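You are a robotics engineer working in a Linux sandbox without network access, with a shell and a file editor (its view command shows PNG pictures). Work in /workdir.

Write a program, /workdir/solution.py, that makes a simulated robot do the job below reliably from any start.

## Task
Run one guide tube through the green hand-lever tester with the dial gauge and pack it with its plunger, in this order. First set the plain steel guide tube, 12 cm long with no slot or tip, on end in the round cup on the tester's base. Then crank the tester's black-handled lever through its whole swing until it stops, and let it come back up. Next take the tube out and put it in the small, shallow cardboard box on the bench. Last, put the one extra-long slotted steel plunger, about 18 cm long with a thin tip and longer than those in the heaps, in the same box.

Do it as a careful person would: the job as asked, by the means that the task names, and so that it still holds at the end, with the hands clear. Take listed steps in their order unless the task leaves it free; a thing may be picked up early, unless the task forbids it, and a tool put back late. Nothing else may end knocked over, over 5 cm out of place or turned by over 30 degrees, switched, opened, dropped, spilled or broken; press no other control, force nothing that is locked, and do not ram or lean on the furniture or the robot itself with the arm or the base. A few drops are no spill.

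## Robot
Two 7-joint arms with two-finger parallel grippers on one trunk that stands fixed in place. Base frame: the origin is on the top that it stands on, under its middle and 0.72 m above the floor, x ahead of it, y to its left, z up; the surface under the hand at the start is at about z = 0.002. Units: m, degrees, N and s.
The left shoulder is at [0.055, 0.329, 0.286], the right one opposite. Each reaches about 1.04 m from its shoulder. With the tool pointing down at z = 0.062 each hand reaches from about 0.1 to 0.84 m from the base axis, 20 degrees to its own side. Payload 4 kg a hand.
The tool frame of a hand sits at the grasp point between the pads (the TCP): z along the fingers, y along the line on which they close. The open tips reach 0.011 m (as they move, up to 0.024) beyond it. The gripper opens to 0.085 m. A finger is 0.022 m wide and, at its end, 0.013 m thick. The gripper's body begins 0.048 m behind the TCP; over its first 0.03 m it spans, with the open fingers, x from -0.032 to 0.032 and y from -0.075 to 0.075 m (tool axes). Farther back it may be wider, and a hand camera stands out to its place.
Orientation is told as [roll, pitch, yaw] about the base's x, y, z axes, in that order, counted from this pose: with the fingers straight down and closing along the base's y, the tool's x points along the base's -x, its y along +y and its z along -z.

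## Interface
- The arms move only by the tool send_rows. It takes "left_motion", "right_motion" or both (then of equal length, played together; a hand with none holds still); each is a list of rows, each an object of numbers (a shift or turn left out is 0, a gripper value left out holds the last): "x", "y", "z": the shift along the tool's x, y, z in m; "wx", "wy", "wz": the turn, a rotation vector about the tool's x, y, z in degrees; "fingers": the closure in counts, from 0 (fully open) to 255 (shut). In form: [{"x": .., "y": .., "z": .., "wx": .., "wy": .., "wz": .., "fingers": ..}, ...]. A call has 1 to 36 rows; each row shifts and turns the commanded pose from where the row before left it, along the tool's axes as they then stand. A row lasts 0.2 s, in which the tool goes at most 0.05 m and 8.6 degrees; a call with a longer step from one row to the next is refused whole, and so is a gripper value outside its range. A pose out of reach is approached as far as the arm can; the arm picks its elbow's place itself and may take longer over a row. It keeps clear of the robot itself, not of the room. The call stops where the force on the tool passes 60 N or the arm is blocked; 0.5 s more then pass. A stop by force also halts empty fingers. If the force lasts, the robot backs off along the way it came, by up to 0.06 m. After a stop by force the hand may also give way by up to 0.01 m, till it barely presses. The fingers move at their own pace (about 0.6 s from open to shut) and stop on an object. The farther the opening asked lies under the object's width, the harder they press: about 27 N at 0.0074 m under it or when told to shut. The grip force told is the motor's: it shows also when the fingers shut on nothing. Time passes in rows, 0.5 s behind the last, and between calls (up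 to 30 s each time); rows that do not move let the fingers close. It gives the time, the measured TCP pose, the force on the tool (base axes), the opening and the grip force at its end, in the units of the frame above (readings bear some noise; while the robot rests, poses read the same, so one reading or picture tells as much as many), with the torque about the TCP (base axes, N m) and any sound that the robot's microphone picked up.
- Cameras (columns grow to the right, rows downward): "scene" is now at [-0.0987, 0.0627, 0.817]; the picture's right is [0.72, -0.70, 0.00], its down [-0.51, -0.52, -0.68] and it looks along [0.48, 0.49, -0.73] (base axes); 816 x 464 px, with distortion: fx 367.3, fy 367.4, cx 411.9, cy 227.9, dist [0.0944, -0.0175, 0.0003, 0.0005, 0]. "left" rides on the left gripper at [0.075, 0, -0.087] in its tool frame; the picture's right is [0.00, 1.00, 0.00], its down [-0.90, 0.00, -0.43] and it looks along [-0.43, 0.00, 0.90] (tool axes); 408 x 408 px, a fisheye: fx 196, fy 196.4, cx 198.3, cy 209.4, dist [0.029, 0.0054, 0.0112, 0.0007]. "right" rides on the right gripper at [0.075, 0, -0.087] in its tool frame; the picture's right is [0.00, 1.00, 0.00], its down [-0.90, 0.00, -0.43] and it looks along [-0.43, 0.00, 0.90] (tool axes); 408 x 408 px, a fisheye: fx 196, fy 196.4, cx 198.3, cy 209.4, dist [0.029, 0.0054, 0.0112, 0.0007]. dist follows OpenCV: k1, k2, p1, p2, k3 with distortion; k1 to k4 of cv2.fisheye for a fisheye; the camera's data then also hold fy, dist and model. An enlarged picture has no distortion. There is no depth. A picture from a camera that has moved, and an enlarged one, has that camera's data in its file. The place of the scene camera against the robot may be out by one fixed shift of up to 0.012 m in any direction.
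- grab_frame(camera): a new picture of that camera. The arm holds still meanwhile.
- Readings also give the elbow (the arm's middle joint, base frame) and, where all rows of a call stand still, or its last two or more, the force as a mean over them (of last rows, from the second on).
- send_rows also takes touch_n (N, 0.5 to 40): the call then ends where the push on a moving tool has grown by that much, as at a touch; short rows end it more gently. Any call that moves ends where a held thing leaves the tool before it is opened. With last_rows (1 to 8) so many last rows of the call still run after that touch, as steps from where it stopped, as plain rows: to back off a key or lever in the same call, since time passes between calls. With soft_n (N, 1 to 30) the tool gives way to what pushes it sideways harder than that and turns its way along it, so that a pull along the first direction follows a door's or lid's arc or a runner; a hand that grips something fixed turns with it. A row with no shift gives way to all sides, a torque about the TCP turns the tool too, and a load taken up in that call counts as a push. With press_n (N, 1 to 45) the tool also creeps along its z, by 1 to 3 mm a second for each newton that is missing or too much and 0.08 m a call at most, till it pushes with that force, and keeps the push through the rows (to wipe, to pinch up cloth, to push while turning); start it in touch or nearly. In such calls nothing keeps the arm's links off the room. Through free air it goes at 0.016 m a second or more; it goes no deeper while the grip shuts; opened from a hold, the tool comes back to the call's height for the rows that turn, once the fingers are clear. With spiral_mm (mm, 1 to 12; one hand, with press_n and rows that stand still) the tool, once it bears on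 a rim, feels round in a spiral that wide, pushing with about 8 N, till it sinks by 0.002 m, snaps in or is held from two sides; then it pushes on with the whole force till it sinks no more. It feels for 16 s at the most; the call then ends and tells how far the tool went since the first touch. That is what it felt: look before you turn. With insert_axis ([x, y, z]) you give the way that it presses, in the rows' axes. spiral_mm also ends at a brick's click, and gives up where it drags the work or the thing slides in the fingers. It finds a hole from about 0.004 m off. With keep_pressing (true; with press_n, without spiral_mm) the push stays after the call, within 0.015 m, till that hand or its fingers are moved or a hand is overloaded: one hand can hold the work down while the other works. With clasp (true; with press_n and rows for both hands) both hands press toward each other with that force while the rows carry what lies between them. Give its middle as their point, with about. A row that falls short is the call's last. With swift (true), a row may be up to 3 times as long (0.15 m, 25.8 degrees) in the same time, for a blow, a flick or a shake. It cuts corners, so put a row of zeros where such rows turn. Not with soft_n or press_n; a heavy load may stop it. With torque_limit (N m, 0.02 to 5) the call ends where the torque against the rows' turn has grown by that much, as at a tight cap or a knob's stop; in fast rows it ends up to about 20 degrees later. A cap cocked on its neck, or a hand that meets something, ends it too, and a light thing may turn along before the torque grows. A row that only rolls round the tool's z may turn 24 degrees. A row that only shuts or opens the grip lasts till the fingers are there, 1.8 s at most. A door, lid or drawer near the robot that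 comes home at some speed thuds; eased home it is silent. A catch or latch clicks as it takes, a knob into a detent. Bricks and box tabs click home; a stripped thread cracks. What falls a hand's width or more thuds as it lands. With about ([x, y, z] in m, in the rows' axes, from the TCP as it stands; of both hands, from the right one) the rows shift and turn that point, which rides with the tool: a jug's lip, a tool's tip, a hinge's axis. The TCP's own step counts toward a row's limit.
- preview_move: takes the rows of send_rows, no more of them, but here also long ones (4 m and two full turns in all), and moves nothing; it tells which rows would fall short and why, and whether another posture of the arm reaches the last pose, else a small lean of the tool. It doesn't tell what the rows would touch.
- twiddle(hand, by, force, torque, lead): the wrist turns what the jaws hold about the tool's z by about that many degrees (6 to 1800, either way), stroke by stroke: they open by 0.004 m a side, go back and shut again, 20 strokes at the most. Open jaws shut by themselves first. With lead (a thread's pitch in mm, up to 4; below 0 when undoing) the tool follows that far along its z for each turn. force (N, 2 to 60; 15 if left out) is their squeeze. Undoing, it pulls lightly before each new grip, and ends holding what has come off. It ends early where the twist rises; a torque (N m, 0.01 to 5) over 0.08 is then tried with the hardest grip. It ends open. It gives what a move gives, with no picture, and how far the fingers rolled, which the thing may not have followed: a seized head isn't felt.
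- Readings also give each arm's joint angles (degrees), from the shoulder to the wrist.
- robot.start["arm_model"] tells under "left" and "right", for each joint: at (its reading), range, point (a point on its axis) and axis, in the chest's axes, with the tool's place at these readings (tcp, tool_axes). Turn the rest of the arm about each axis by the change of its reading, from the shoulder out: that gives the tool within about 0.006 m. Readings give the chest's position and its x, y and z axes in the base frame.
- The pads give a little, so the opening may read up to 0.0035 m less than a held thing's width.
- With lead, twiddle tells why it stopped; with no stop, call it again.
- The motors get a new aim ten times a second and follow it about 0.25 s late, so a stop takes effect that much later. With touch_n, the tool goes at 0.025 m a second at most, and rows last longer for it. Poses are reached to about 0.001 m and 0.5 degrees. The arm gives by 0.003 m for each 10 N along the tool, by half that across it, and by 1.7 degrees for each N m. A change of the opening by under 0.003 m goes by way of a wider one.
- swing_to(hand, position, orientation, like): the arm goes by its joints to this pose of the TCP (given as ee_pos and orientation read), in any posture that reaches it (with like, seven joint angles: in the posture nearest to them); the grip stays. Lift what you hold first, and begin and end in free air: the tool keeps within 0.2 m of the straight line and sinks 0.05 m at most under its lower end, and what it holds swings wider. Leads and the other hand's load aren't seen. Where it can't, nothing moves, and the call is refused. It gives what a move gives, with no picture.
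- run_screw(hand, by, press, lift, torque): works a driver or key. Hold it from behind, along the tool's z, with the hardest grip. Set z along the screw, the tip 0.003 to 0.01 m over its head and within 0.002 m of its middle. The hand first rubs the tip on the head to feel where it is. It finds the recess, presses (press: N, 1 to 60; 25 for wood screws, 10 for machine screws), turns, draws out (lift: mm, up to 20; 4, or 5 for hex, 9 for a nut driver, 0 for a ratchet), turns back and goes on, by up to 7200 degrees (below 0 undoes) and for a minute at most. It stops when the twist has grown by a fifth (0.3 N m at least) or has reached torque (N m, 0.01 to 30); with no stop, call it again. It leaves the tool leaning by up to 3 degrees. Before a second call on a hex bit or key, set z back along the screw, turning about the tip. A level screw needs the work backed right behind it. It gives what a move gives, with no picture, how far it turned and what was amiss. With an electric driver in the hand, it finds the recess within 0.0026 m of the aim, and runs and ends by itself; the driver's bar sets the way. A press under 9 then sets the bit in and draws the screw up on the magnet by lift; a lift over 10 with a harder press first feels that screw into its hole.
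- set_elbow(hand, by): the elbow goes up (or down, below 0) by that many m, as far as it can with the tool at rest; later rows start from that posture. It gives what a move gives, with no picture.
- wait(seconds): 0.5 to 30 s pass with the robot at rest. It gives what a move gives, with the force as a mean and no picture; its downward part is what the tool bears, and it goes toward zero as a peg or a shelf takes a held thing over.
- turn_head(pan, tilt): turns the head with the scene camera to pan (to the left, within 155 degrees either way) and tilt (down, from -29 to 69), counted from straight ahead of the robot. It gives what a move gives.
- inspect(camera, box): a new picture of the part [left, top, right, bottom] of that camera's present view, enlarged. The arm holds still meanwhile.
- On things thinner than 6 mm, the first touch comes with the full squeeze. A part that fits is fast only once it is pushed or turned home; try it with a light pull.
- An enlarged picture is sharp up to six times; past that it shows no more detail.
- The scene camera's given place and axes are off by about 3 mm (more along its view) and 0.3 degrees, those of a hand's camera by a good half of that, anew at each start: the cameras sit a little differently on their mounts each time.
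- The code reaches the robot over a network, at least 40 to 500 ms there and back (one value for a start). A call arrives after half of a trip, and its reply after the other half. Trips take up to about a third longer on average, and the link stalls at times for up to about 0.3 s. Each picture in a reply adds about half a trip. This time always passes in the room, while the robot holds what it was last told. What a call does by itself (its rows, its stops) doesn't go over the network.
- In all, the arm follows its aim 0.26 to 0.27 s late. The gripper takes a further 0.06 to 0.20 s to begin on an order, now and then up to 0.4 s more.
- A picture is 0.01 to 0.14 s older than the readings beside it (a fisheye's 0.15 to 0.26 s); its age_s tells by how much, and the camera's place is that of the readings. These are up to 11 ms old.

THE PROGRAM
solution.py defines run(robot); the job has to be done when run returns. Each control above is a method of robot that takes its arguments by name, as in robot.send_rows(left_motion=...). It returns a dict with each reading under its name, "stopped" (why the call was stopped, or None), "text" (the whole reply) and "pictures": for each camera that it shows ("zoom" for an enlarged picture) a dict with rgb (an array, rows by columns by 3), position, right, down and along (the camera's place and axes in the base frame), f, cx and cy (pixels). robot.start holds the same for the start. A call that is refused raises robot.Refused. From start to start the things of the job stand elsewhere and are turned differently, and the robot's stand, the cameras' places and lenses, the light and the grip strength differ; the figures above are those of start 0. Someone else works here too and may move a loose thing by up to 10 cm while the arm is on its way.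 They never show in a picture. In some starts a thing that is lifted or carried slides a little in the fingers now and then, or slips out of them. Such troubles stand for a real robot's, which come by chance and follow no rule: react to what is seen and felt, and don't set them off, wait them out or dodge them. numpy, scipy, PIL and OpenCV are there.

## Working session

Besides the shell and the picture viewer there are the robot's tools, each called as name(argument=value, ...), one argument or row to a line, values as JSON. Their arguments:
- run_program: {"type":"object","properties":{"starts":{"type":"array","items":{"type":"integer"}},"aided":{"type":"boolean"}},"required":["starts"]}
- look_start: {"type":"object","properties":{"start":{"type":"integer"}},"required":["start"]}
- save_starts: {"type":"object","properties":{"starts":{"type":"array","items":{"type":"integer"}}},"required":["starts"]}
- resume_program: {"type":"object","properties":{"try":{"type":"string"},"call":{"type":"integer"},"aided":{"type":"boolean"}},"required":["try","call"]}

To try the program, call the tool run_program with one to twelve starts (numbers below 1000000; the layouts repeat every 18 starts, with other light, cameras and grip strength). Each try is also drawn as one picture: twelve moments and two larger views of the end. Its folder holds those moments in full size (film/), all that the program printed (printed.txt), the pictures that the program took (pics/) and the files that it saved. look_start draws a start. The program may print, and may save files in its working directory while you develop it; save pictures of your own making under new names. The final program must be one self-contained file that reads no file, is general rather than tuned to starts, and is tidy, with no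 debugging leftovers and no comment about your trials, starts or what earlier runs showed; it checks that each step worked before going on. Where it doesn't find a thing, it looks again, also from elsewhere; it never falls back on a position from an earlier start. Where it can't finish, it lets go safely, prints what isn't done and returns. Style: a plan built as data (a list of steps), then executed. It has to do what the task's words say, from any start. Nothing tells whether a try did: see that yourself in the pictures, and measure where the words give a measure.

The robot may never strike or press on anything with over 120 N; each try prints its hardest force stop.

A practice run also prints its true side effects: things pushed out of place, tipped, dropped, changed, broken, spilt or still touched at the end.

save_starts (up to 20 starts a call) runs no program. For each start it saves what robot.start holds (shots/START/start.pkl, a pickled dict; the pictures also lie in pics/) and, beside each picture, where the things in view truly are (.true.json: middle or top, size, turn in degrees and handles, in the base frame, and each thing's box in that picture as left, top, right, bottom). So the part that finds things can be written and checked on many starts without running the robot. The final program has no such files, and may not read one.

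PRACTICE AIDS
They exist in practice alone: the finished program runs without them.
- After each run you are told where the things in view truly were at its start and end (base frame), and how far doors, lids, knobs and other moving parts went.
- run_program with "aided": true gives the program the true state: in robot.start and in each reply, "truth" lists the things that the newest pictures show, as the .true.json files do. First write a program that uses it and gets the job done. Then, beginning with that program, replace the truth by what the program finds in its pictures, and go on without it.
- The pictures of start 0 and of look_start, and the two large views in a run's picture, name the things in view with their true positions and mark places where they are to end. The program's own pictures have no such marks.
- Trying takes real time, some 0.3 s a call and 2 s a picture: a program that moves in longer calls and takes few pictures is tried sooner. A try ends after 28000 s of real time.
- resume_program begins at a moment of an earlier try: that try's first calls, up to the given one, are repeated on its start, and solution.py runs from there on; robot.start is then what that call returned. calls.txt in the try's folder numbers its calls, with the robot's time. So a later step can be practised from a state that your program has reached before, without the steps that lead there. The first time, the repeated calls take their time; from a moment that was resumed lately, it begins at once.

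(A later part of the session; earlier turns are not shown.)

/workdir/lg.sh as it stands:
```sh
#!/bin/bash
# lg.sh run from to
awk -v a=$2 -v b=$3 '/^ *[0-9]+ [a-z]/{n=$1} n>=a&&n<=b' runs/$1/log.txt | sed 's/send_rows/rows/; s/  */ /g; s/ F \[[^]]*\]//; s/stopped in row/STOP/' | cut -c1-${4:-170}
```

run_program(
  starts=[23,25,26,27,28,29,30,31,32,33,34,35],
  aided=true,
)

```text
start 23: the program ran to its end; ended at 374 s after 142 calls; force stops 0; side effects: none; picture: runs/015_start23/film.png
truly, at the start (base frame, m): guide tube middle [0.341, 0.26, 0.007], turned 90.0 degrees; tester's cup top [0.36, 0.585, 0.039], turned 90.0 degrees; tester lever middle [0.303, 0.627, 0.445], turned to -0.0 degrees (shut 0.0, open 80.0); pack box top [0.654, 0.314, 0.004], turned -9.0 degrees; long plunger middle [0.23, 0.293, 0.01], turned -90.0 degrees; tester ram middle [0.36, 0.585, 0.334], slid to -0.0 (shut 0.0, open 0.06); slotted plunger middle [0.391, -0.283, 0.029], turned -85.0 degrees; slotted plunger middle [0.393, -0.376, 0.019], turned 73.0 degrees; slotted plunger middle [0.339, -0.245, 0.023], turned 93.0 degrees; small striker middle [0.454, -0.325, 0.025], turned -49.0 degrees; slotted plunger middle [0.383, -0.291, 0.011], turned -98.0 degrees; slotted plunger middle [0.346, -0.324, 0.011], turned -19.0 degrees; thin tube middle [0.401, -0.331, 0.008], turned 72.0 degrees; slotted plunger middle [0.388, -0.272, 0.014], turned -3.0 degrees; slotted plunger middle [0.298, -0.353, 0.011], turned 135.0 degrees; slotted plunger middle [0.381, -0.423, 0.011], turned -55.0 degrees
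truly, at the end (base frame, m): guide tube middle [0.622, 0.307, 0.011], turned -132.0 degrees; tester's cup top [0.36, 0.585, 0.039], turned 90.0 degrees; tester lever middle [0.303, 0.627, 0.445], turned to -0.0 degrees (shut 0.0, open 80.0); pack box top [0.655, 0.315, 0.004], turned -9.0 degrees; long plunger middle [0.656, 0.313, 0.014], turned 29.0 degrees; small packing box middle [0.655, 0.315, 0.025], turned -9.0 degrees; punch plunger middle [0.604, 0.153, 0.014], slid to -0.0 (shut 0.0, open 0.018); spring punch middle [0.678, 0.151, 0.014], turned 89.0 degrees; punch plunger middle [0.619, 0.121, 0.014], slid to -0.0 (shut 0.0, open 0.018); spring punch middle [0.693, 0.123, 0.014], turned 91.0 degrees; oily rag middle [0.64, 0.568, 0.001]; punch plunger middle [0.609, 0.09, 0.014], slid to -0.0 (shut 0.0, open 0.018); spring punch middle [0.682, 0.094, 0.014], turned 93.0 degrees; slotted plunger middle [0.391, -0.283, 0.029], turned -85.0 degrees; slotted plunger middle [0.393, -0.376, 0.019], turned 73.0 degrees; slotted plunger middle [0.339, -0.245, 0.023], turned 93.0 degrees
truly, parts that move: tester lever turns from 0 (shut) to 80 (open) degrees: -0 at the start, -0 to 80 on the way, -0 at the end; tester ram slides from 0 (shut) to 60 (open) mm: -0 at the start, -0 to 58 on the way, 0 at the end; tester platen slides from 0 (shut) to 6 (open) mm: -0 at the start, -0 to 0.2 on the way, -0 at the end; punch plunger slides from 0 (shut) to 18 (open) mm: -0 at the start, -0 to -0 on the way, -0 at the end
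Done: find the tester and its cup
Done: set the guide tube on end in the cup
Done: crank the lever to its stop and let it come back up
Done: put the guide tube in the box
put the long plunger in the box: a move was stopped: the held thing left the tool
Done: put the long plunger in the box
Done: see that the guide tube is still in the box

start 25: the program ran to its end; ended at 434 s after 157 calls; force stops 0; side effects: none; picture: runs/015_start25/film.png
truly, at the start (base frame, m): guide tube middle [0.341, 0.21, 0.007], turned 90.0 degrees; tester's cup top [0.36, 0.535, 0.039], turned 90.0 degrees; pack box top [0.652, 0.318, 0.004], turned -22.0 degrees; long plunger middle [0.23, 0.243, 0.01], turned -90.0 degrees; tester ram middle [0.36, 0.535, 0.334], slid to -0.0 (shut 0.0, open 0.06); slotted plunger middle [0.391, -0.333, 0.029], turned -85.0 degrees; slotted plunger middle [0.339, -0.295, 0.023], turned 93.0 degrees; slotted plunger middle [0.291, -0.266, 0.024], turned 178.0 degrees; slotted plunger middle [0.443, -0.258, 0.022], turned 70.0 degrees; slotted plunger middle [0.388, -0.322, 0.014], turned -3.0 degrees; slotted plunger middle [0.383, -0.341, 0.011], turned -98.0 degrees; slotted plunger middle [0.357, -0.308, 0.011], turned 93.0 degrees; slotted plunger middle [0.393, -0.426, 0.019], turned 73.0 degrees; slotted plunger middle [0.405, -0.264, 0.017], turned 59.0 degrees; slotted plunger middle [0.342, -0.25, 0.027], turned 75.0 degrees; slotted plunger middle [0.346, -0.374, 0.011], turned -19.0 degrees
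truly, at the end (base frame, m): guide tube middle [0.628, 0.347, 0.011], turned -79.0 degrees; tester's cup top [0.36, 0.535, 0.039], turned 90.0 degrees; tester lever middle [0.303, 0.577, 0.445], turned to -0.0 degrees (shut 0.0, open 80.0); pack box top [0.652, 0.318, 0.004], turned -22.0 degrees; long plunger middle [0.653, 0.316, 0.014], turned -25.0 degrees; small packing box middle [0.652, 0.318, 0.025], turned -22.0 degrees; oily rag middle [0.64, 0.518, 0.001]; punch plunger middle [0.604, 0.103, 0.014], slid to -0.0 (shut 0.0, open 0.018); spring punch middle [0.678, 0.101, 0.014], turned 89.0 degrees; punch plunger middle [0.619, 0.071, 0.014], slid to -0.0 (shut 0.0, open 0.018); spring punch middle [0.693, 0.073, 0.014], turned 91.0 degrees; punch plunger middle [0.609, 0.04, 0.014], slid to -0.0 (shut 0.0, open 0.018); spring punch middle [0.682, 0.044, 0.014], turned 93.0 degrees; slotted plunger middle [0.391, -0.333, 0.029], turned -85.0 degrees; slotted plunger middle [0.339, -0.295, 0.023], turned 93.0 degrees; tester platen middle [0.36, 0.535, 0.041], slid to -0.0 (shut 0.0, open 0.006)
truly, parts that move: tester ram slides from 0 (shut) to 60 (open) mm: -0 at the start, -0 to 58 on the way, 0 at the end; tester platen slides from 0 (shut) to 6 (open) mm: -0 at the start, -0 to 0.2 on the way, -0 at the end; punch plunger slides from 0 (shut) to 18 (open) mm: -0 at the start, -0 to -0 on the way, -0 at the end; tester lever turns from 0 (shut) to 80 (open) degrees: -0 at the start, -0 to 80 on the way, -0 at the end
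Done: find the tester and its cup
set the guide tube on end in the cup: a move was stopped: the held thing left the tool
Done: set the guide tube on end in the cup
Done: crank the lever to its stop and let it come back up
Done: put the guide tube in the box
Done: put the long plunger in the box
Done: see that the guide tube is still in the box

start 26: the program ran to its end; ended at 239 s after 92 calls; force stops 0; side effects: tester lever was not taken as far as it goes; picture: runs/015_start26/film.png
truly, at the start (base frame, m): guide tube middle [0.291, 0.26, 0.007], turned 90.0 degrees; tester's cup top [0.31, 0.585, 0.039], turned 90.0 degrees; tester lever middle [0.253, 0.627, 0.445], turned to -0.0 degrees (shut 0.0, open 80.0); pack box top [0.57, 0.429, 0.004], turned 11.0 degrees; long plunger middle [0.18, 0.293, 0.01], turned -90.0 degrees; tester ram middle [0.31, 0.585, 0.334], slid to -0.0 (shut 0.0, open 0.06); slotted plunger middle [0.341, -0.283, 0.029], turned -85.0 degrees; small striker middle [0.404, -0.325, 0.025], turned -49.0 degrees; slotted plunger middle [0.343, -0.376, 0.019], turned 73.0 degrees; small striker middle [0.469, -0.422, 0.042], turned -109.0 degrees; slotted plunger middle [0.289, -0.245, 0.023], turned 93.0 degrees; slotted plunger middle [0.338, -0.272, 0.014], turned -3.0 degrees; small striker middle [0.406, -0.341, 0.008], turned -119.0 degrees; thin tube middle [0.351, -0.331, 0.008], turned 72.0 degrees; slotted plunger middle [0.331, -0.423, 0.011], turned -55.0 degrees; slotted plunger middle [0.333, -0.291, 0.011], turned -98.0 degrees
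truly, at the end (base frame, m): guide tube middle [0.334, 0.577, 0.091], turned -63.0 degrees; tester's cup top [0.31, 0.585, 0.039], turned 90.0 degrees; tester lever middle [0.253, 0.627, 0.445], turned to -0.0 degrees (shut 0.0, open 80.0); pack box top [0.57, 0.429, 0.004], turned 11.0 degrees; long plunger middle [0.18, 0.293, 0.01], turned -90.0 degrees; tester ram middle [0.31, 0.585, 0.334], slid to -0.0 (shut 0.0, open 0.06); tester platen middle [0.31, 0.585, 0.041], slid to 0.0001 (shut 0.0, open 0.006); small packing box middle [0.57, 0.429, 0.025], turned 11.0 degrees; oily rag middle [0.59, 0.568, 0.001]; slotted plunger middle [0.341, -0.283, 0.029], turned -85.0 degrees; small striker middle [0.404, -0.325, 0.025], turned -49.0 degrees; slotted plunger middle [0.343, -0.376, 0.019], turned 73.0 degrees; small striker middle [0.469, -0.422, 0.042], turned -109.0 degrees; slotted plunger middle [0.289, -0.245, 0.023], turned 93.0 degrees; slotted plunger middle [0.338, -0.272, 0.014], turned -3.0 degrees; small striker middle [0.406, -0.341, 0.008], turned -119.0 degrees
truly, parts that move: tester lever turns from 0 (shut) to 80 (open) degrees: -0 at the start, -0 to -0 on the way, -0 at the end; tester ram slides from 0 (shut) to 60 (open) mm: -0 at the start, -0 to -0 on the way, -0 at the end; tester platen slides from 0 (shut) to 6 (open) mm: -0 at the start, -0 to 0.2 on the way, 0.1 at the end; punch plunger slides from 0 (shut) to 18 (open) mm: -0 at the start, -0 to -0 on the way, -0 at the end
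Done: find the tester and its cup
set the guide tube on end in the cup: the fingers missed the guide tube
set the guide tube on end in the cup: the fingers missed the guide tube
set the guide tube on end in the cup: the fingers missed the guide tube
set the guide tube on end in the cup: the fingers missed the guide tube
Not done: set the guide tube on end in the cup; crank the lever to its stop and let it come back up; put the guide tube in the box; put the long plunger in the box; see that the guide tube is still in the box

start 27: the program ran to its end; ended at 350 s after 163 calls; force stops 0; side effects: none; picture: runs/015_start27/film.png
truly, at the start (base frame, m): guide tube middle [0.341, 0.21, 0.007], turned 90.0 degrees; tester's cup top [0.36, 0.535, 0.039], turned 90.0 degrees; tester lever middle [0.303, 0.577, 0.445], turned to -0.0 degrees (shut 0.0, open 80.0); pack box top [0.683, 0.238, 0.004], turned -73.0 degrees; long plunger middle [0.23, 0.243, 0.01], turned -90.0 degrees; tester ram middle [0.36, 0.535, 0.334], slid to -0.0 (shut 0.0, open 0.06); slotted plunger middle [0.391, -0.333, 0.029], turned -85.0 degrees; slotted plunger middle [0.339, -0.295, 0.023], turned 93.0 degrees; slotted plunger middle [0.291, -0.266, 0.024], turned 178.0 degrees; slotted plunger middle [0.443, -0.258, 0.022], turned 70.0 degrees; slotted plunger middle [0.388, -0.322, 0.014], turned -3.0 degrees; slotted plunger middle [0.383, -0.341, 0.011], turned -98.0 degrees; slotted plunger middle [0.357, -0.308, 0.011], turned 93.0 degrees; slotted plunger middle [0.393, -0.426, 0.019], turned 73.0 degrees; slotted plunger middle [0.405, -0.264, 0.017], turned 59.0 degrees; slotted plunger middle [0.342, -0.25, 0.027], turned 75.0 degrees
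truly, at the end (base frame, m): guide tube middle [0.341, 0.553, 0.092], turned -51.0 degrees; tester's cup top [0.36, 0.535, 0.039], turned 90.0 degrees; tester lever middle [0.303, 0.577, 0.445], turned to -0.0 degrees (shut 0.0, open 80.0); pack box top [0.683, 0.238, 0.004], turned -73.0 degrees; long plunger middle [0.23, 0.243, 0.01], turned -90.0 degrees; small packing box middle [0.683, 0.238, 0.025], turned -73.0 degrees; spring punch middle [0.678, 0.101, 0.014], turned 89.0 degrees; punch plunger middle [0.604, 0.103, 0.014], slid to -0.0 (shut 0.0, open 0.018); spring punch middle [0.693, 0.073, 0.014], turned 91.0 degrees; punch plunger middle [0.619, 0.071, 0.014], slid to -0.0 (shut 0.0, open 0.018); spring punch middle [0.682, 0.044, 0.014], turned 93.0 degrees; punch plunger middle [0.609, 0.04, 0.014], slid to -0.0 (shut 0.0, open 0.018); oily rag middle [0.64, 0.518, 0.001]; slotted plunger middle [0.391, -0.333, 0.029], turned -85.0 degrees; slotted plunger middle [0.339, -0.295, 0.023], turned 93.0 degrees; slotted plunger middle [0.291, -0.266, 0.024], turned 178.0 degrees
truly, parts that move: tester lever turns from 0 (shut) to 80 (open) degrees: -0 at the start, -0 to 80 on the way, -0 at the end; tester ram slides from 0 (shut) to 60 (open) mm: -0 at the start, -0 to 58 on the way, 0 at the end; tester platen slides from 0 (shut) to 6 (open) mm: -0 at the start, -0 to 0.3 on the way, 0.1 at the end; punch plunger slides from 0 (shut) to 18 (open) mm: -0 at the start, -0 to -0 on the way, -0 at the end
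Done: find the tester and its cup
Done: set the guide tube on end in the cup
Done: crank the lever to its stop and let it come back up
put the guide tube in the box: the fingers missed the guide tube
put the guide tube in the box: the fingers missed the guide tube
put the guide tube in the box: the fingers missed the guide tube
put the guide tube in the box: the fingers missed the guide tube
put the guide tube in the box: the fingers missed the guide tube
Not done: put the guide tube in the box; put the long plunger in the box; see that the guide tube is still in the box

start 28: the program ran to its end; ended at 398 s after 150 calls; force stops 0; side effects: none; picture: runs/015_start28/film.png
truly, at the start (base frame, m): guide tube middle [0.341, 0.21, 0.007], turned 90.0 degrees; tester's cup top [0.36, 0.535, 0.039], turned 90.0 degrees; tester lever middle [0.303, 0.577, 0.445], turned to -0.0 degrees (shut 0.0, open 80.0); pack box top [0.644, 0.303, 0.004], turned 31.0 degrees; long plunger middle [0.23, 0.243, 0.01], turned -90.0 degrees; tester ram middle [0.36, 0.535, 0.334], slid to -0.0 (shut 0.0, open 0.06); slotted plunger middle [0.391, -0.333, 0.029], turned -85.0 degrees; slotted plunger middle [0.339, -0.295, 0.023], turned 93.0 degrees; slotted plunger middle [0.291, -0.266, 0.024], turned 178.0 degrees; slotted plunger middle [0.443, -0.258, 0.022], turned 70.0 degrees; slotted plunger middle [0.388, -0.322, 0.014], turned -3.0 degrees; slotted plunger middle [0.383, -0.341, 0.011], turned -98.0 degrees; slotted plunger middle [0.357, -0.308, 0.011], turned 93.0 degrees; slotted plunger middle [0.393, -0.426, 0.019], turned 73.0 degrees; slotted plunger middle [0.405, -0.264, 0.017], turned 59.0 degrees; slotted plunger middle [0.342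, -0.25, 0.027], turned 75.0 degrees
truly, at the end (base frame, m): guide tube middle [0.612, 0.302, 0.011], turned 154.0 degrees; tester's cup top [0.36, 0.535, 0.039], turned 90.0 degrees; tester lever middle [0.303, 0.577, 0.445], turned to -0.0 degrees (shut 0.0, open 80.0); pack box top [0.645, 0.302, 0.004], turned 31.0 degrees; long plunger middle [0.646, 0.305, 0.014], turned -46.0 degrees; small packing box middle [0.645, 0.302, 0.025], turned 31.0 degrees; punch plunger middle [0.604, 0.103, 0.014], slid to -0.0 (shut 0.0, open 0.018); spring punch middle [0.678, 0.101, 0.014], turned 89.0 degrees; punch plunger middle [0.619, 0.071, 0.014], slid to -0.0 (shut 0.0, open 0.018); spring punch middle [0.693, 0.073, 0.014], turned 91.0 degrees; punch plunger middle [0.609, 0.04, 0.014], slid to -0.0 (shut 0.0, open 0.018); spring punch middle [0.682, 0.044, 0.014], turned 93.0 degrees; oily rag middle [0.64, 0.518, 0.001]; slotted plunger middle [0.391, -0.333, 0.029], turned -85.0 degrees; spring punch middle [0.572, -0.037, 0.014], turned 92.0 degrees; clear bag middle [0.668, -0.039, 0.011]
truly, parts that move: tester lever turns from 0 (shut) to 80 (open) degrees: -0 at the start, -0 to 80 on the way, -0 at the end; tester ram slides from 0 (shut) to 60 (open) mm: -0 at the start, -0 to 58 on the way, 0 at the end; tester platen slides from 0 (shut) to 6 (open) mm: -0 at the start, -0 to 0.2 on the way, -0 at the end; punch plunger slides from 0 (shut) to 18 (open) mm: -0 at the start, -0 to -0 on the way, -0 at the end
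Done: find the tester and its cup
set the guide tube on end in the cup: a move was stopped: the held thing left the tool
Done: set the guide tube on end in the cup
Done: crank the lever to its stop and let it come back up
Done: put the guide tube in the box
Done: put the long plunger in the box
Done: see that the guide tube is still in the box

start 29: the program ran to its end; ended at 448 s after 174 calls; force stops 0; side effects: none; picture: runs/015_start29/film.png
truly, at the start (base frame, m): guide tube middle [0.291, 0.26, 0.007], turned 90.0 degrees; tester's cup top [0.31, 0.585, 0.039], turned 90.0 degrees; tester lever middle [0.253, 0.627, 0.445], turned to -0.0 degrees (shut 0.0, open 80.0); pack box top [0.629, 0.365, 0.004], turned -6.0 degrees; long plunger middle [0.18, 0.293, 0.01], turned -90.0 degrees; tester ram middle [0.31, 0.585, 0.334], slid to -0.0 (shut 0.0, open 0.06); slotted plunger middle [0.341, -0.283, 0.029], turned -85.0 degrees; small striker middle [0.404, -0.325, 0.025], turned -49.0 degrees; slotted plunger middle [0.343, -0.376, 0.019], turned 73.0 degrees; small striker middle [0.469, -0.422, 0.042], turned -109.0 degrees; slotted plunger middle [0.289, -0.245, 0.023], turned 93.0 degrees; slotted plunger middle [0.338, -0.272, 0.014], turned -3.0 degrees; small striker middle [0.406, -0.341, 0.008], turned -119.0 degrees; thin tube middle [0.351, -0.331, 0.008], turned 72.0 degrees; slotted plunger middle [0.331, -0.423, 0.011], turned -55.0 degrees; slotted plunger middle [0.333, -0.291, 0.011], turned -98.0 degrees
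truly, at the end (base frame, m): guide tube middle [0.597, 0.383, 0.011], turned -63.0 degrees; tester's cup top [0.31, 0.585, 0.039], turned 90.0 degrees; tester lever middle [0.253, 0.627, 0.445], turned to -0.0 degrees (shut 0.0, open 80.0); pack box top [0.629, 0.365, 0.004], turned -6.0 degrees; long plunger middle [0.607, 0.366, 0.034], turned 174.0 degrees; small packing box middle [0.629, 0.365, 0.025], turned -6.0 degrees; oily rag middle [0.59, 0.568, 0.001]; spring punch middle [0.628, 0.151, 0.014], turned 89.0 degrees; punch plunger middle [0.554, 0.153, 0.014], slid to -0.0 (shut 0.0, open 0.018); spring punch middle [0.643, 0.123, 0.014], turned 91.0 degrees; punch plunger middle [0.569, 0.121, 0.014], slid to -0.0 (shut 0.0, open 0.018); slotted plunger middle [0.341, -0.283, 0.029], turned -85.0 degrees; tester ram middle [0.31, 0.585, 0.334], slid to 0.0 (shut 0.0, open 0.06); spring punch middle [0.632, 0.094, 0.014], turned 93.0 degrees; small striker middle [0.404, -0.325, 0.025], turned -49.0 degrees; punch plunger middle [0.559, 0.09, 0.014], slid to -0.0 (shut 0.0, open 0.018)
truly, parts that move: tester lever turns from 0 (shut) to 80 (open) degrees: -0 at the start, -0 to 80 on the way, -0 at the end; tester ram slides from 0 (shut) to 60 (open) mm: -0 at the start, -0 to 58 on the way, 0 at the end; tester platen slides from 0 (shut) to 6 (open) mm: -0 at the start, -0 to 0.2 on the way, -0 at the end; punch plunger slides from 0 (shut) to 18 (open) mm: -0 at the start, -0 to -0 on the way, -0 at the end
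Done: find the tester and its cup
Done: set the guide tube on end in the cup
Done: crank the lever to its stop and let it come back up
Done: put the guide tube in the box
put the long plunger in the box: a move was stopped: the held thing left the tool
put the long plunger in the box: the hand can't get at the long plunger
put the long plunger in the box: the hand can't get at the long plunger
put the long plunger in the box: the hand can't get at the long plunger
put the long plunger in the box: the hand can't get at the long plunger
Not done: put the long plunger in the box; see that the guide tube is still in the box

start 30: the program ran to its end; ended at 437 s after 157 calls; force stops 0; side effects: none; picture: runs/015_start30/film.png
truly, at the start (base frame, m): guide tube middle [0.291, 0.26, 0.007], turned 90.0 degrees; tester's cup top [0.31, 0.585, 0.039], turned 90.0 degrees; tester lever middle [0.253, 0.627, 0.445], turned to -0.0 degrees (shut 0.0, open 80.0); pack box top [0.614, 0.38, 0.004], turned 63.0 degrees; long plunger middle [0.18, 0.293, 0.01], turned -90.0 degrees; tester ram middle [0.31, 0.585, 0.334], slid to -0.0 (shut 0.0, open 0.06); slotted plunger middle [0.341, -0.283, 0.029], turned -85.0 degrees; small striker middle [0.404, -0.325, 0.025], turned -49.0 degrees; slotted plunger middle [0.343, -0.376, 0.019], turned 73.0 degrees; small striker middle [0.469, -0.422, 0.042], turned -109.0 degrees; slotted plunger middle [0.289, -0.245, 0.023], turned 93.0 degrees; slotted plunger middle [0.338, -0.272, 0.014], turned -3.0 degrees; small striker middle [0.406, -0.341, 0.008], turned -119.0 degrees; slotted plunger middle [0.331, -0.423, 0.011], turned -55.0 degrees; slotted plunger middle [0.333, -0.291, 0.011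], turned -98.0 degrees; slotted plunger middle [0.428, -0.195, 0.028], turned 156.0 degrees
truly, at the end (base frame, m): guide tube middle [0.588, 0.356, 0.011], turned 6.0 degrees; tester's cup top [0.31, 0.585, 0.039], turned 90.0 degrees; tester lever middle [0.253, 0.627, 0.445], turned to -0.0 degrees (shut 0.0, open 80.0); pack box top [0.614, 0.38, 0.004], turned 63.0 degrees; long plunger middle [0.616, 0.379, 0.014], turned 135.0 degrees; small packing box middle [0.614, 0.38, 0.025], turned 63.0 degrees; oily rag middle [0.59, 0.568, 0.001]; punch plunger middle [0.554, 0.153, 0.014], slid to -0.0 (shut 0.0, open 0.018); spring punch middle [0.628, 0.151, 0.014], turned 89.0 degrees; punch plunger middle [0.569, 0.121, 0.014], slid to -0.0 (shut 0.0, open 0.018); spring punch middle [0.643, 0.123, 0.014], turned 91.0 degrees; punch plunger middle [0.559, 0.09, 0.014], slid to -0.0 (shut 0.0, open 0.018); spring punch middle [0.632, 0.094, 0.014], turned 93.0 degrees; slotted plunger middle [0.341, -0.283, 0.029], turned -85.0 degrees; small striker middle [0.404, -0.325, 0.025], turned -48.0 degrees; tester platen middle [0.31, 0.585, 0.041], slid to -0.0 (shut 0.0, open 0.006)
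truly, parts that move: tester lever turns from 0 (shut) to 80 (open) degrees: -0 at the start, -0 to 80 on the way, -0 at the end; tester ram slides from 0 (shut) to 60 (open) mm: -0 at the start, -0 to -0 on the way, -0 at the end; tester platen slides from 0 (shut) to 6 (open) mm: -0 at the start, -0 to 0.2 on the way, -0 at the end; punch plunger slides from 0 (shut) to 18 (open) mm: -0 at the start, -0 to -0 on the way, -0 at the end
Done: find the tester and its cup
Done: set the guide tube on end in the cup
Done: crank the lever to its stop and let it come back up
Done: put the guide tube in the box
put the long plunger in the box: the box isn't where it was
Done: put the long plunger in the box
Done: see that the guide tube is still in the box

start 31: the program ran to its end; ended at 392 s after 149 calls; force stops 0; side effects: none; picture: runs/015_start31/film.png
truly, at the start (base frame, m): guide tube middle [0.341, 0.26, 0.007], turned 90.0 degrees; tester's cup top [0.36, 0.585, 0.039], turned 90.0 degrees; pack box top [0.625, 0.356, 0.004], turned -140.0 degrees; long plunger middle [0.23, 0.293, 0.01], turned -90.0 degrees; tester ram middle [0.36, 0.585, 0.334], slid to -0.0 (shut 0.0, open 0.06); slotted plunger middle [0.391, -0.283, 0.029], turned -85.0 degrees; slotted plunger middle [0.393, -0.376, 0.019], turned 73.0 degrees; slotted plunger middle [0.339, -0.245, 0.023], turned 93.0 degrees; small striker middle [0.454, -0.325, 0.025], turned -49.0 degrees; slotted plunger middle [0.383, -0.291, 0.011], turned -98.0 degrees; slotted plunger middle [0.346, -0.324, 0.011], turned -19.0 degrees; slotted plunger middle [0.388, -0.272, 0.014], turned -3.0 degrees; slotted plunger middle [0.298, -0.353, 0.011], turned 135.0 degrees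; slotted plunger middle [0.381, -0.423, 0.011], turned -55.0 degrees; small striker middle [0.456, -0.341, 0.008], turned -119.0 degrees; slotted plunger middle [0.291, -0.216, 0.024], turned 178.0 degrees
truly, at the end (base frame, m): guide tube middle [0.637, 0.398, 0.011], turned -22.0 degrees; tester's cup top [0.36, 0.585, 0.039], turned 90.0 degrees; tester lever middle [0.303, 0.627, 0.445], turned to -0.0 degrees (shut 0.0, open 80.0); pack box top [0.625, 0.359, 0.004], turned -139.0 degrees; long plunger middle [0.639, 0.35, 0.014], turned 151.0 degrees; small packing box middle [0.625, 0.359, 0.025], turned -139.0 degrees; punch plunger middle [0.604, 0.153, 0.014], slid to -0.0 (shut 0.0, open 0.018); spring punch middle [0.678, 0.151, 0.014], turned 89.0 degrees; punch plunger middle [0.619, 0.121, 0.014], slid to -0.0 (shut 0.0, open 0.018); spring punch middle [0.693, 0.123, 0.014], turned 91.0 degrees; punch plunger middle [0.609, 0.09, 0.014], slid to -0.0 (shut 0.0, open 0.018); spring punch middle [0.682, 0.094, 0.014], turned 93.0 degrees; oily rag middle [0.64, 0.568, 0.001]; slotted plunger middle [0.391, -0.283, 0.029], turned -85.0 degrees; spring punch middle [0.572, 0.013, 0.014], turned 92.0 degrees; clear bag middle [0.668, 0.011, 0.011]
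truly, parts that move: tester ram slides from 0 (shut) to 60 (open) mm: -0 at the start, -0 to 58 on the way, 0 at the end; tester platen slides from 0 (shut) to 6 (open) mm: -0 at the start, -0 to 0.2 on the way, -0 at the end; punch plunger slides from 0 (shut) to 18 (open) mm: -0 at the start, -0 to -0 on the way, -0 at the end; tester lever turns from 0 (shut) to 80 (open) degrees: -0 at the start, -0 to 80 on the way, -0 at the end
Done: find the tester and its cup
Done: set the guide tube on end in the cup
Done: crank the lever to its stop and let it come back up
put the guide tube in the box: a move was stopped: the held thing left the tool
put the guide tube in the box: the hand can't get at the guide tube
put the guide tube in the box: the hand met something on its way to the guide tube
Done: put the guide tube in the box
Done: put the long plunger in the box
Done: see that the guide tube is still in the box

start 32: the program ran to its end; ended at 347 s after 140 calls; force stops 0; side effects: none; picture: runs/015_start32/film.png
truly, at the start (base frame, m): guide tube middle [0.291, 0.31, 0.007], turned 90.0 degrees; tester's cup top [0.31, 0.635, 0.039], turned 90.0 degrees; tester lever middle [0.253, 0.677, 0.445], turned to -0.0 degrees (shut 0.0, open 80.0); pack box top [0.615, 0.446, 0.004], turned 54.0 degrees; long plunger middle [0.18, 0.343, 0.01], turned -90.0 degrees; tester ram middle [0.31, 0.635, 0.334], slid to -0.0 (shut 0.0, open 0.06); small striker middle [0.469, -0.372, 0.042], turned -109.0 degrees; small striker middle [0.404, -0.275, 0.025], turned -49.0 degrees; slotted plunger middle [0.359, -0.445, 0.04], turned 60.0 degrees; slotted plunger middle [0.341, -0.233, 0.029], turned -85.0 degrees; slotted plunger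 middle [0.343, -0.326, 0.019], turned 73.0 degrees; slotted plunger middle [0.331, -0.373, 0.011], turned -55.0 degrees; wide chrome muzzle middle [0.359, -0.512, 0.053], turned 156.0 degrees; small striker middle [0.406, -0.291, 0.008], turned -119.0 degrees; thin tube middle [0.351, -0.281, 0.008], turned 72.0 degrees; slotted plunger middle [0.455, -0.454, 0.027], turned -155.0 degrees
truly, at the end (base frame, m): guide tube middle [0.61, 0.41, 0.011], turned 110.0 degrees; tester's cup top [0.31, 0.635, 0.039], turned 90.0 degrees; tester lever middle [0.253, 0.677, 0.445], turned to -0.0 degrees (shut 0.0, open 80.0); pack box top [0.619, 0.443, 0.004], turned 53.0 degrees; long plunger middle [0.618, 0.441, 0.014], turned 155.0 degrees; small packing box middle [0.619, 0.443, 0.025], turned 53.0 degrees; oily rag middle [0.59, 0.618, 0.001]; punch plunger middle [0.554, 0.203, 0.014], slid to -0.0 (shut 0.0, open 0.018); spring punch middle [0.628, 0.201, 0.014], turned 89.0 degrees; punch plunger middle [0.569, 0.171, 0.014], slid to -0.0 (shut 0.0, open 0.018); spring punch middle [0.643, 0.173, 0.014], turned 91.0 degrees; tester ram middle [0.31, 0.635, 0.334], slid to 0.0 (shut 0.0, open 0.06); punch plunger middle [0.559, 0.14, 0.014], slid to -0.0 (shut 0.0, open 0.018); spring punch middle [0.632, 0.144, 0.014], turned 93.0 degrees; small striker middle [0.469, -0.372, 0.042], turned -109.0 degrees; tester platen middle [0.31, 0.635, 0.041], slid to -0.0 (shut 0.0, open 0.006)
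truly, parts that move: tester lever turns from 0 (shut) to 80 (open) degrees: -0 at the start, -0 to 80 on the way, -0 at the end; tester ram slides from 0 (shut) to 60 (open) mm: -0 at the start, -0 to 58 on the way, 0 at the end; tester platen slides from 0 (shut) to 6 (open) mm: -0 at the start, -0 to 0.2 on the way, -0 at the end; punch plunger slides from 0 (shut) to 18 (open) mm: -0 at the start, -0 to -0 on the way, -0 at the end
Done: find the tester and its cup
Done: set the guide tube on end in the cup
Done: crank the lever to its stop and let it come back up
Done: put the guide tube in the box
put the long plunger in the box: a move was stopped: the held thing left the tool
Done: put the long plunger in the box
Done: see that the guide tube is still in the box

start 33: the program ran to its end; ended at 589 s after 197 calls; force stops 0; side effects: none; picture: runs/015_start33/film.png
truly, at the start (base frame, m): guide tube middle [0.341, 0.26, 0.007], turned 90.0 degrees; tester's cup top [0.36, 0.585, 0.039], turned 90.0 degrees; tester lever middle [0.303, 0.627, 0.445], turned to -0.0 degrees (shut 0.0, open 80.0); pack box top [0.663, 0.316, 0.004], turned 57.0 degrees; long plunger middle [0.23, 0.293, 0.01], turned -90.0 degrees; tester ram middle [0.36, 0.585, 0.334], slid to -0.0 (shut 0.0, open 0.06); slotted plunger middle [0.391, -0.283, 0.029], turned -85.0 degrees; slotted plunger middle [0.393, -0.376, 0.019], turned 73.0 degrees; slotted plunger middle [0.339, -0.245, 0.023], turned 93.0 degrees; small striker middle [0.454, -0.325, 0.025], turned -49.0 degrees; slotted plunger middle [0.383, -0.291, 0.011], turned -98.0 degrees; slotted plunger middle [0.346, -0.324, 0.011], turned -19.0 degrees; thin tube middle [0.401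, -0.331, 0.008], turned 72.0 degrees; slotted plunger middle [0.388, -0.272, 0.014], turned -3.0 degrees; slotted plunger middle [0.298, -0.353, 0.011], turned 135.0 degrees; slotted plunger middle [0.381, -0.423, 0.011], turned -55.0 degrees
truly, at the end (base frame, m): guide tube middle [0.518, 0.657, 0.007], turned -143.0 degrees; tester's cup top [0.36, 0.585, 0.039], turned 90.0 degrees; tester lever middle [0.303, 0.627, 0.445], turned to -0.0 degrees (shut 0.0, open 80.0); pack box top [0.663, 0.316, 0.004], turned 57.0 degrees; long plunger middle [0.23, 0.293, 0.01], turned -90.0 degrees; small packing box middle [0.663, 0.316, 0.025], turned 57.0 degrees; punch plunger middle [0.604, 0.153, 0.014], slid to -0.0 (shut 0.0, open 0.018); spring punch middle [0.678, 0.151, 0.014], turned 89.0 degrees; punch plunger middle [0.619, 0.121, 0.014], slid to -0.0 (shut 0.0, open 0.018); spring punch middle [0.693, 0.123, 0.014], turned 91.0 degrees; spring punch middle [0.682, 0.094, 0.014], turned 93.0 degrees; punch plunger middle [0.609, 0.09, 0.014], slid to -0.0 (shut 0.0, open 0.018); clear bag middle [0.668, 0.011, 0.011]; spring punch middle [0.572, 0.013, 0.014], turned 92.0 degrees; slotted plunger middle [0.46, 0.047, 0.026], turned 80.0 degrees; slotted plunger middle [0.455, 0.058, 0.011], turned 73.0 degrees
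truly, parts that move: tester lever turns from 0 (shut) to 80 (open) degrees: -0 at the start, -0 to 80 on the way, -0 at the end; tester ram slides from 0 (shut) to 60 (open) mm: -0 at the start, -0 to 58 on the way, 0 at the end; tester platen slides from 0 (shut) to 6 (open) mm: -0 at the start, -0 to 0.2 on the way, -0 at the end; punch plunger slides from 0 (shut) to 18 (open) mm: -0 at the start, -0 to -0 on the way, -0 at the end; gauge needle turns from -3 (shut) to 273 (open) degrees: -0 at the start, -0 to -0 on the way, -0 at the end
Done: find the tester and its cup
Done: set the guide tube on end in the cup
Done: crank the lever to its stop and let it come back up
put the guide tube in the box: a move was stopped: the held thing left the tool
put the guide tube in the box: the guide tube is nowhere to be seen
put the guide tube in the box: the guide tube is nowhere to be seen
put the guide tube in the box: the guide tube is nowhere to be seen
put the guide tube in the box: the guide tube is nowhere to be seen
Not done: put the guide tube in the box; put the long plunger in the box; see that the guide tube is still in the box

start 34: the program ran to its end; ended at 409 s after 137 calls; force stops 0; side effects: none; picture: runs/015_start34/film.png
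truly, at the start (base frame, m): guide tube middle [0.291, 0.26, 0.007], turned 90.0 degrees; tester's cup top [0.31, 0.585, 0.039], turned 90.0 degrees; tester lever middle [0.253, 0.627, 0.445], turned to -0.0 degrees (shut 0.0, open 80.0); pack box top [0.618, 0.265, 0.004], turned 170.0 degrees; long plunger middle [0.18, 0.293, 0.01], turned -90.0 degrees; tester ram middle [0.31, 0.585, 0.334], slid to -0.0 (shut 0.0, open 0.06); slotted plunger middle [0.341, -0.283, 0.029], turned -85.0 degrees; small striker middle [0.404, -0.325, 0.025], turned -49.0 degrees; slotted plunger middle [0.343, -0.376, 0.019], turned 73.0 degrees; small striker middle [0.469, -0.422, 0.042], turned -109.0 degrees; slotted plunger middle [0.289, -0.245, 0.023], turned 93.0 degrees; slotted plunger middle [0.338, -0.272, 0.014], turned -3.0 degrees; small striker middle [0.406, -0.341, 0.008], turned -119.0 degrees; thin tube middle [0.351, -0.331, 0.008], turned 72.0 degrees; slotted plunger middle [0.331, -0.423, 0.011], turned -55.0 degrees; slotted plunger middle [0.333, -0.291, 0.011], turned -98.0 degrees
truly, at the end (base frame, m): guide tube middle [0.59, 0.285, 0.011], turned 113.0 degrees; tester's cup top [0.31, 0.585, 0.039], turned 90.0 degrees; tester lever middle [0.253, 0.627, 0.445], turned to -0.0 degrees (shut 0.0, open 80.0); pack box top [0.619, 0.265, 0.004], turned 170.0 degrees; long plunger middle [0.62, 0.265, 0.014], turned 72.0 degrees; small packing box middle [0.619, 0.265, 0.025], turned 170.0 degrees; punch plunger middle [0.554, 0.153, 0.014], slid to -0.0 (shut 0.0, open 0.018); spring punch middle [0.628, 0.151, 0.014], turned 89.0 degrees; punch plunger middle [0.569, 0.121, 0.014], slid to -0.0 (shut 0.0, open 0.018); spring punch middle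 [0.643, 0.123, 0.014], turned 91.0 degrees; punch plunger middle [0.559, 0.09, 0.014], slid to -0.0 (shut 0.0, open 0.018); spring punch middle [0.632, 0.094, 0.014], turned 93.0 degrees; spring punch middle [0.522, 0.013, 0.014], turned 92.0 degrees; clear bag middle [0.618, 0.011, 0.011]; slotted plunger middle [0.41, 0.047, 0.026], turned 80.0 degrees; slotted plunger middle [0.405, 0.058, 0.011], turned 73.0 degrees
truly, parts that move: tester lever turns from 0 (shut) to 80 (open) degrees: -0 at the start, -0 to 80 on the way, -0 at the end; tester ram slides from 0 (shut) to 60 (open) mm: -0 at the start, -0 to -0 on the way, -0 at the end; tester platen slides from 0 (shut) to 6 (open) mm: -0 at the start, -0 to 0.2 on the way, -0 at the end; punch plunger slides from 0 (shut) to 18 (open) mm: -0 at the start, -0 to -0 on the way, -0 at the end
Done: find the tester and its cup
set the guide tube on end in the cup: a move was stopped: the held thing left the tool
Done: set the guide tube on end in the cup
Done: crank the lever to its stop and let it come back up
Done: put the guide tube in the box
Done: put the long plunger in the box
Done: see that the guide tube is still in the box

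start 35: the program ran to its end; ended at 373 s after 143 calls; force stops 0; side effects: none; picture: runs/015_start35/film.png
truly, at the start (base frame, m): guide tube middle [0.291, 0.26, 0.007], turned 90.0 degrees; tester's cup top [0.31, 0.585, 0.039], turned 90.0 degrees; tester lever middle [0.253, 0.627, 0.445], turned to -0.0 degrees (shut 0.0, open 80.0); pack box top [0.634, 0.342, 0.004], turned 83.0 degrees; long plunger middle [0.18, 0.293, 0.01], turned -90.0 degrees; tester ram middle [0.31, 0.585, 0.334], slid to -0.0 (shut 0.0, open 0.06); slotted plunger middle [0.341, -0.283, 0.029], turned -85.0 degrees; small striker middle [0.404, -0.325, 0.025], turned -49.0 degrees; slotted plunger middle [0.343, -0.376, 0.019], turned 73.0 degrees; small striker middle [0.469, -0.422, 0.042], turned -109.0 degrees; slotted plunger middle [0.289, -0.245, 0.023], turned 93.0 degrees; slotted plunger middle [0.338, -0.272, 0.014], turned -3.0 degrees; small striker middle [0.406, -0.341, 0.008], turned -119.0 degrees; thin tube middle [0.351, -0.331, 0.008], turned 72.0 degrees; slotted plunger middle [0.331, -0.423, 0.011], turned -55.0 degrees; slotted plunger middle [0.333, -0.291, 0.011], turned -98.0 degrees
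truly, at the end (base frame, m): guide tube middle [0.623, 0.371, 0.011], turned 138.0 degrees; tester's cup top [0.31, 0.585, 0.039], turned 90.0 degrees; tester lever middle [0.253, 0.627, 0.445], turned to -0.0 degrees (shut 0.0, open 80.0); pack box top [0.632, 0.342, 0.004], turned 81.0 degrees; long plunger middle [0.629, 0.345, 0.015], turned 144.0 degrees; small packing box middle [0.632, 0.342, 0.025], turned 81.0 degrees; punch plunger middle [0.554, 0.153, 0.014], slid to -0.0 (shut 0.0, open 0.018); spring punch middle [0.628, 0.151, 0.014], turned 89.0 degrees; punch plunger middle [0.569, 0.121, 0.014], slid to -0.0 (shut 0.0, open 0.018); spring punch middle [0.643, 0.123, 0.014], turned 91.0 degrees; oily rag middle [0.59, 0.568, 0.001]; spring punch middle [0.632, 0.094, 0.014], turned 93.0 degrees; punch plunger middle [0.559, 0.09, 0.014], slid to -0.0 (shut 0.0, open 0.018); slotted plunger middle [0.341, -0.283, 0.029], turned -85.0 degrees; small striker middle [0.404, -0.325, 0.025], turned -48.0 degrees; slotted plunger middle [0.343, -0.376, 0.019], turned 73.0 degrees
truly, parts that move: tester lever turns from 0 (shut) to 80 (open) degrees: -0 at the start, -0 to 80 on the way, -0 at the end; tester ram slides from 0 (shut) to 60 (open) mm: -0 at the start, -0 to 58 on the way, 0 at the end; tester platen slides from 0 (shut) to 6 (open) mm: -0 at the start, -0 to 0.2 on the way, -0 at the end; punch plunger slides from 0 (shut) to 18 (open) mm: -0 at the start, -0 to -0 on the way, -0 at the end; spring coils slides from 0 (shut) to 14 (open) mm: 0 at the start, 0 to 0 on the way, 0 at the end
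Done: find the tester and its cup
Done: set the guide tube on end in the cup
Done: crank the lever to its stop and let it come back up
Done: put the guide tube in the box
put the long plunger in the box: a move was stopped: the held thing left the tool
Done: put the long plunger in the box
Done: see that the guide tube is still in the box
```

```bash
cd /workdir; grep -n "INJECTED\|####" runs/015_start26/log.txt | head; ./lg.sh 015_start26 18 48 200
```

```text
27:#### Done: find the tester and its cup
57:#### INJECTED tilt
97:#### set the guide tube on end in the cup: the fingers missed the guide tube
117:#### set the guide tube on end in the cup: the fingers missed the guide tube
137:#### set the guide tube on end in the cup: the fingers missed the guide tube
157:#### set the guide tube on end in the cup: the fingers missed the guide tube
165:#### Not done: set the guide tube on end in the cup; crank the lever to its stop and let it come back up; put the guide tube in the box; put the long plunger in the box; see that the guide tube is still in the box
 18 rows t62.4 [0.3099, 0.26, 0.0979] [-0.3, 29.9, 0.4] w 0.0345 q [-20 44 -45 111 20 66 143] 
 19 rows t66.3 [0.3112, 0.2603, 0.0484] [0.3, 30.2, -0.2] w 0.0345 q [-17 50 -41 112 24 60 141] 
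 20 rows t69.4 [0.3101, 0.2597, 0.0266] [-0.1, 29.8, -0.3] w 0.0345 q [-17 53 -40 113 26 56 140] 
 21 rows t70.7 [0.3102, 0.2595, 0.0265] [0.0, 29.8, -0.1] w 0.0142 q [-17 53 -40 113 26 56 140] 
 TRUE guide tube ([0.291, 0.259, 0.007], 90.0, 90) in tool [ 0.007 -0.0005 0.0265]
 22 rows t73.6 [0.3109, 0.2597, 0.0982] [-0.1, 29.8, -0.1] w 0.0142 q [-20 45 -46 111 20 66 143] 
 TRUE guide tube ([0.292, 0.26, 0.079], 90.0, 90) in tool [0.0069 0.0003 0.0261]
#### INJECTED tilt
 23 rows t79.4 [0.3431, 0.4059, 0.1409] [0.2, -12.7, 77.2] w 0.0142 q [-22 13 -23 132 30 37 78] 
 TRUE guide tube ([0.343, 0.405, 0.113], -129.0, 133) in tool [ 0.007 -0.0002 0.027 ]
 24 rows t84.2 [0.4009, 0.5232, 0.1639] [0.1, -50.1, 145.0] w 0.0142 q [-6 47 0 86 30 90 30] 
 TRUE guide tube ([0.388, 0.532, 0.142], -54.0, 170) in tool [0.0068 0.0001 0.026 ]
 > bring_over ([[0.386, 0.533, 0.14, -34.893, -70.0], [0.312, 0.585, 0.14, -34.893, -90.0], [0.312, 0.585, 0.098, -34.893, -90.0]] False) 1.2s
 25 rows t87.5 [0.3316, 0.5716, 0.1552] [0.4, -70.0, 144.8] w 0.0142 q [-5 55 6 92 38 92 25] 
 TRUE guide tube ([0.313, 0.584, 0.14], -54.0, 170) in tool [0.0066 0.0004 0.0262]
 HOLD guide tube [0.0069 0.0000 0.0280 b0.0 p20.0]
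 26 inspect pic 6
 27 inspect pic 7
 28 inspect pic 8
 29 rows t92.3 [0.3321, 0.5709, 0.1272] [0.4, -70.0, 144.8] w 0.0142 q [-5 59 6 92 37 90 24] 
 TRUE guide tube ([0.314, 0.584, 0.111], -54.0, 170) in tool [ 0.0076 -0.0005 0.0265]
 30 rows t96.2 [0.3321, 0.5711, 0.1134] [-1.1, -70.0, 146.2] w 0.0142 q [-5 60 6 91 37 89 22] STOP 15 (left hand): the force on the tool changed by as muc 
 TRUE guide tube ([0.314, 0.584, 0.098], -54.0, 170) in tool [ 0.0069 -0.0001 0.0262]
 > lower -0.001 0.0s
 31 rows t97.8 [0.3313, 0.5715, 0.1134] [-1.1, -70.0, 146.2] w 0.0225 q [-5 60 6 91 37 89 22] 
 TRUE guide tube ([0.333, 0.571, 0.092], -58.0, 143) in tool [ 0.0207 -0.0004 0.0057]
 32 rows t99.1 [0.3314, 0.5715, 0.1134] [-1.1, -70.0, 146.2] w 0.0504 q [-5 60 6 91 37 89 22] 
 33 rows t103.0 [0.4008, 0.5222, 0.1626] [0.3, -50.3, 144.9] w 0.0504 q [-6 47 1 85 30 90 30] 
 34 swing_to t105.0 [0.3978, 0.5249, 0.2218] [-0.1, -49.9, 145.2] w 0.0504 q [ 6 42 21 84 22 91 43] 
 35 rows t106.5 [0.3977, 0.5253, 0.2217] [-0.1, -50.1, 145.2] w 0.0853 q [ 5 42 21 84 22 91 43] 
 36 inspect pic 9
 > fit ([0.3130 0.5856 0.0988 b-124.9 p-89.5] [0.002, 0.0, 0.0, -0.0, 0.666, 0.011, 0.325, 0.069]) 0.1s
 > prominence guide tube 1.0 0.0s
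 37 swing_to t108.3 [0.3977, 0.5253, 0.2217] [-0.1, -50.1, 145.2] w 0.0853 q [ 5 42 21 84 22 91 43] 
 38 rows t109.4 [0.3977, 0.5253, 0.2217] [-0.1, -50.1, 145.2] w 0.0853 q [ 5 42 21 84 22 91 43] 
 39 inspect pic 10
 > fit ([0.3130 0.5856 0.0989 b-124.9 p-89.5] [0.0, -0.0, 0.0, 0.0, 0.664, 0.017, 0.319, 0.067]) 0.1s
 > prominence guide tube 1.0 0.0s
 > choose_grip guide tube ([0.0057 0.0000 0.0258 b0.0 p45.0] [[0.333, 0.47, 0.133, -80.0, -106.0], [0.317, 0.559, 0.133, -80.0, -126.0], [0.317, 0.559, 0.091, -80.0, -126.0]] [0.421, 0.711, 0.001, 2.1
 40 swing_to t112.3 [0.3792, 0.4822, 0.2313] [-7.9, -51.9, 141.1] w 0.0853 q [13 36 15 96 29 87 32] 
 41 swing_to t114.8 [0.336, 0.4506, 0.1502] [0.2, -61.0, 99.9] w 0.0853 q [ 24 41 0 124 50 70 13] 
 42 rows t116.1 [0.3362, 0.4507, 0.1503] [0.1, -60.9, 100.0] w 0.0601 q [ 24 41 0 124 50 70 13] 
 43 rows t121.4 [0.3215, 0.5347, 0.1437] [-1.2, -80.9, 101.3] w 0.0601 q [ 24 59 10 127 61 71 -1] 
 TRUE guide tube ([0.334, 0.576, 0.091], -63.0, 145) in tool [ 0.046 -0.0194 0.0463]
 44 rows t126.2 [0.3208, 0.5353, 0.0997] [0.7, -81.2, 99.4] w 0.0601 q [ 24 66 9 124 62 69 -5] 
 TRUE guide tube ([0.334, 0.577, 0.091], -63.0, 145) in tool [ 0.0026 -0.0203 0.0396]
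 45 rows t127.7 [0.3208, 0.5353, 0.0996] [0.5, -81.2, 99.2] w 0.0 q [ 24 66 9 125 62 68 -5] 
#### set the guide tube on end in the cup: the fingers missed the guide tube
 46 rows t129.2 [0.3208, 0.5353, 0.0996] [0.5, -81.2, 99.1] w 0.0299 q [ 24 66 9 125 62 68 -5] 
 47 rows t133.8 [0.3332, 0.4681, 0.1106] [0.5, -81.2, 99.1] w 0.0299 q [ 30 64 5 119 52 76 1] 
 48 swing_to t137.1 [0.3979, 0.5254, 0.2218] [0.0, -49.8, 145.2] w 0.0299 q [ 5 42 20 84 22 91 42] 
```

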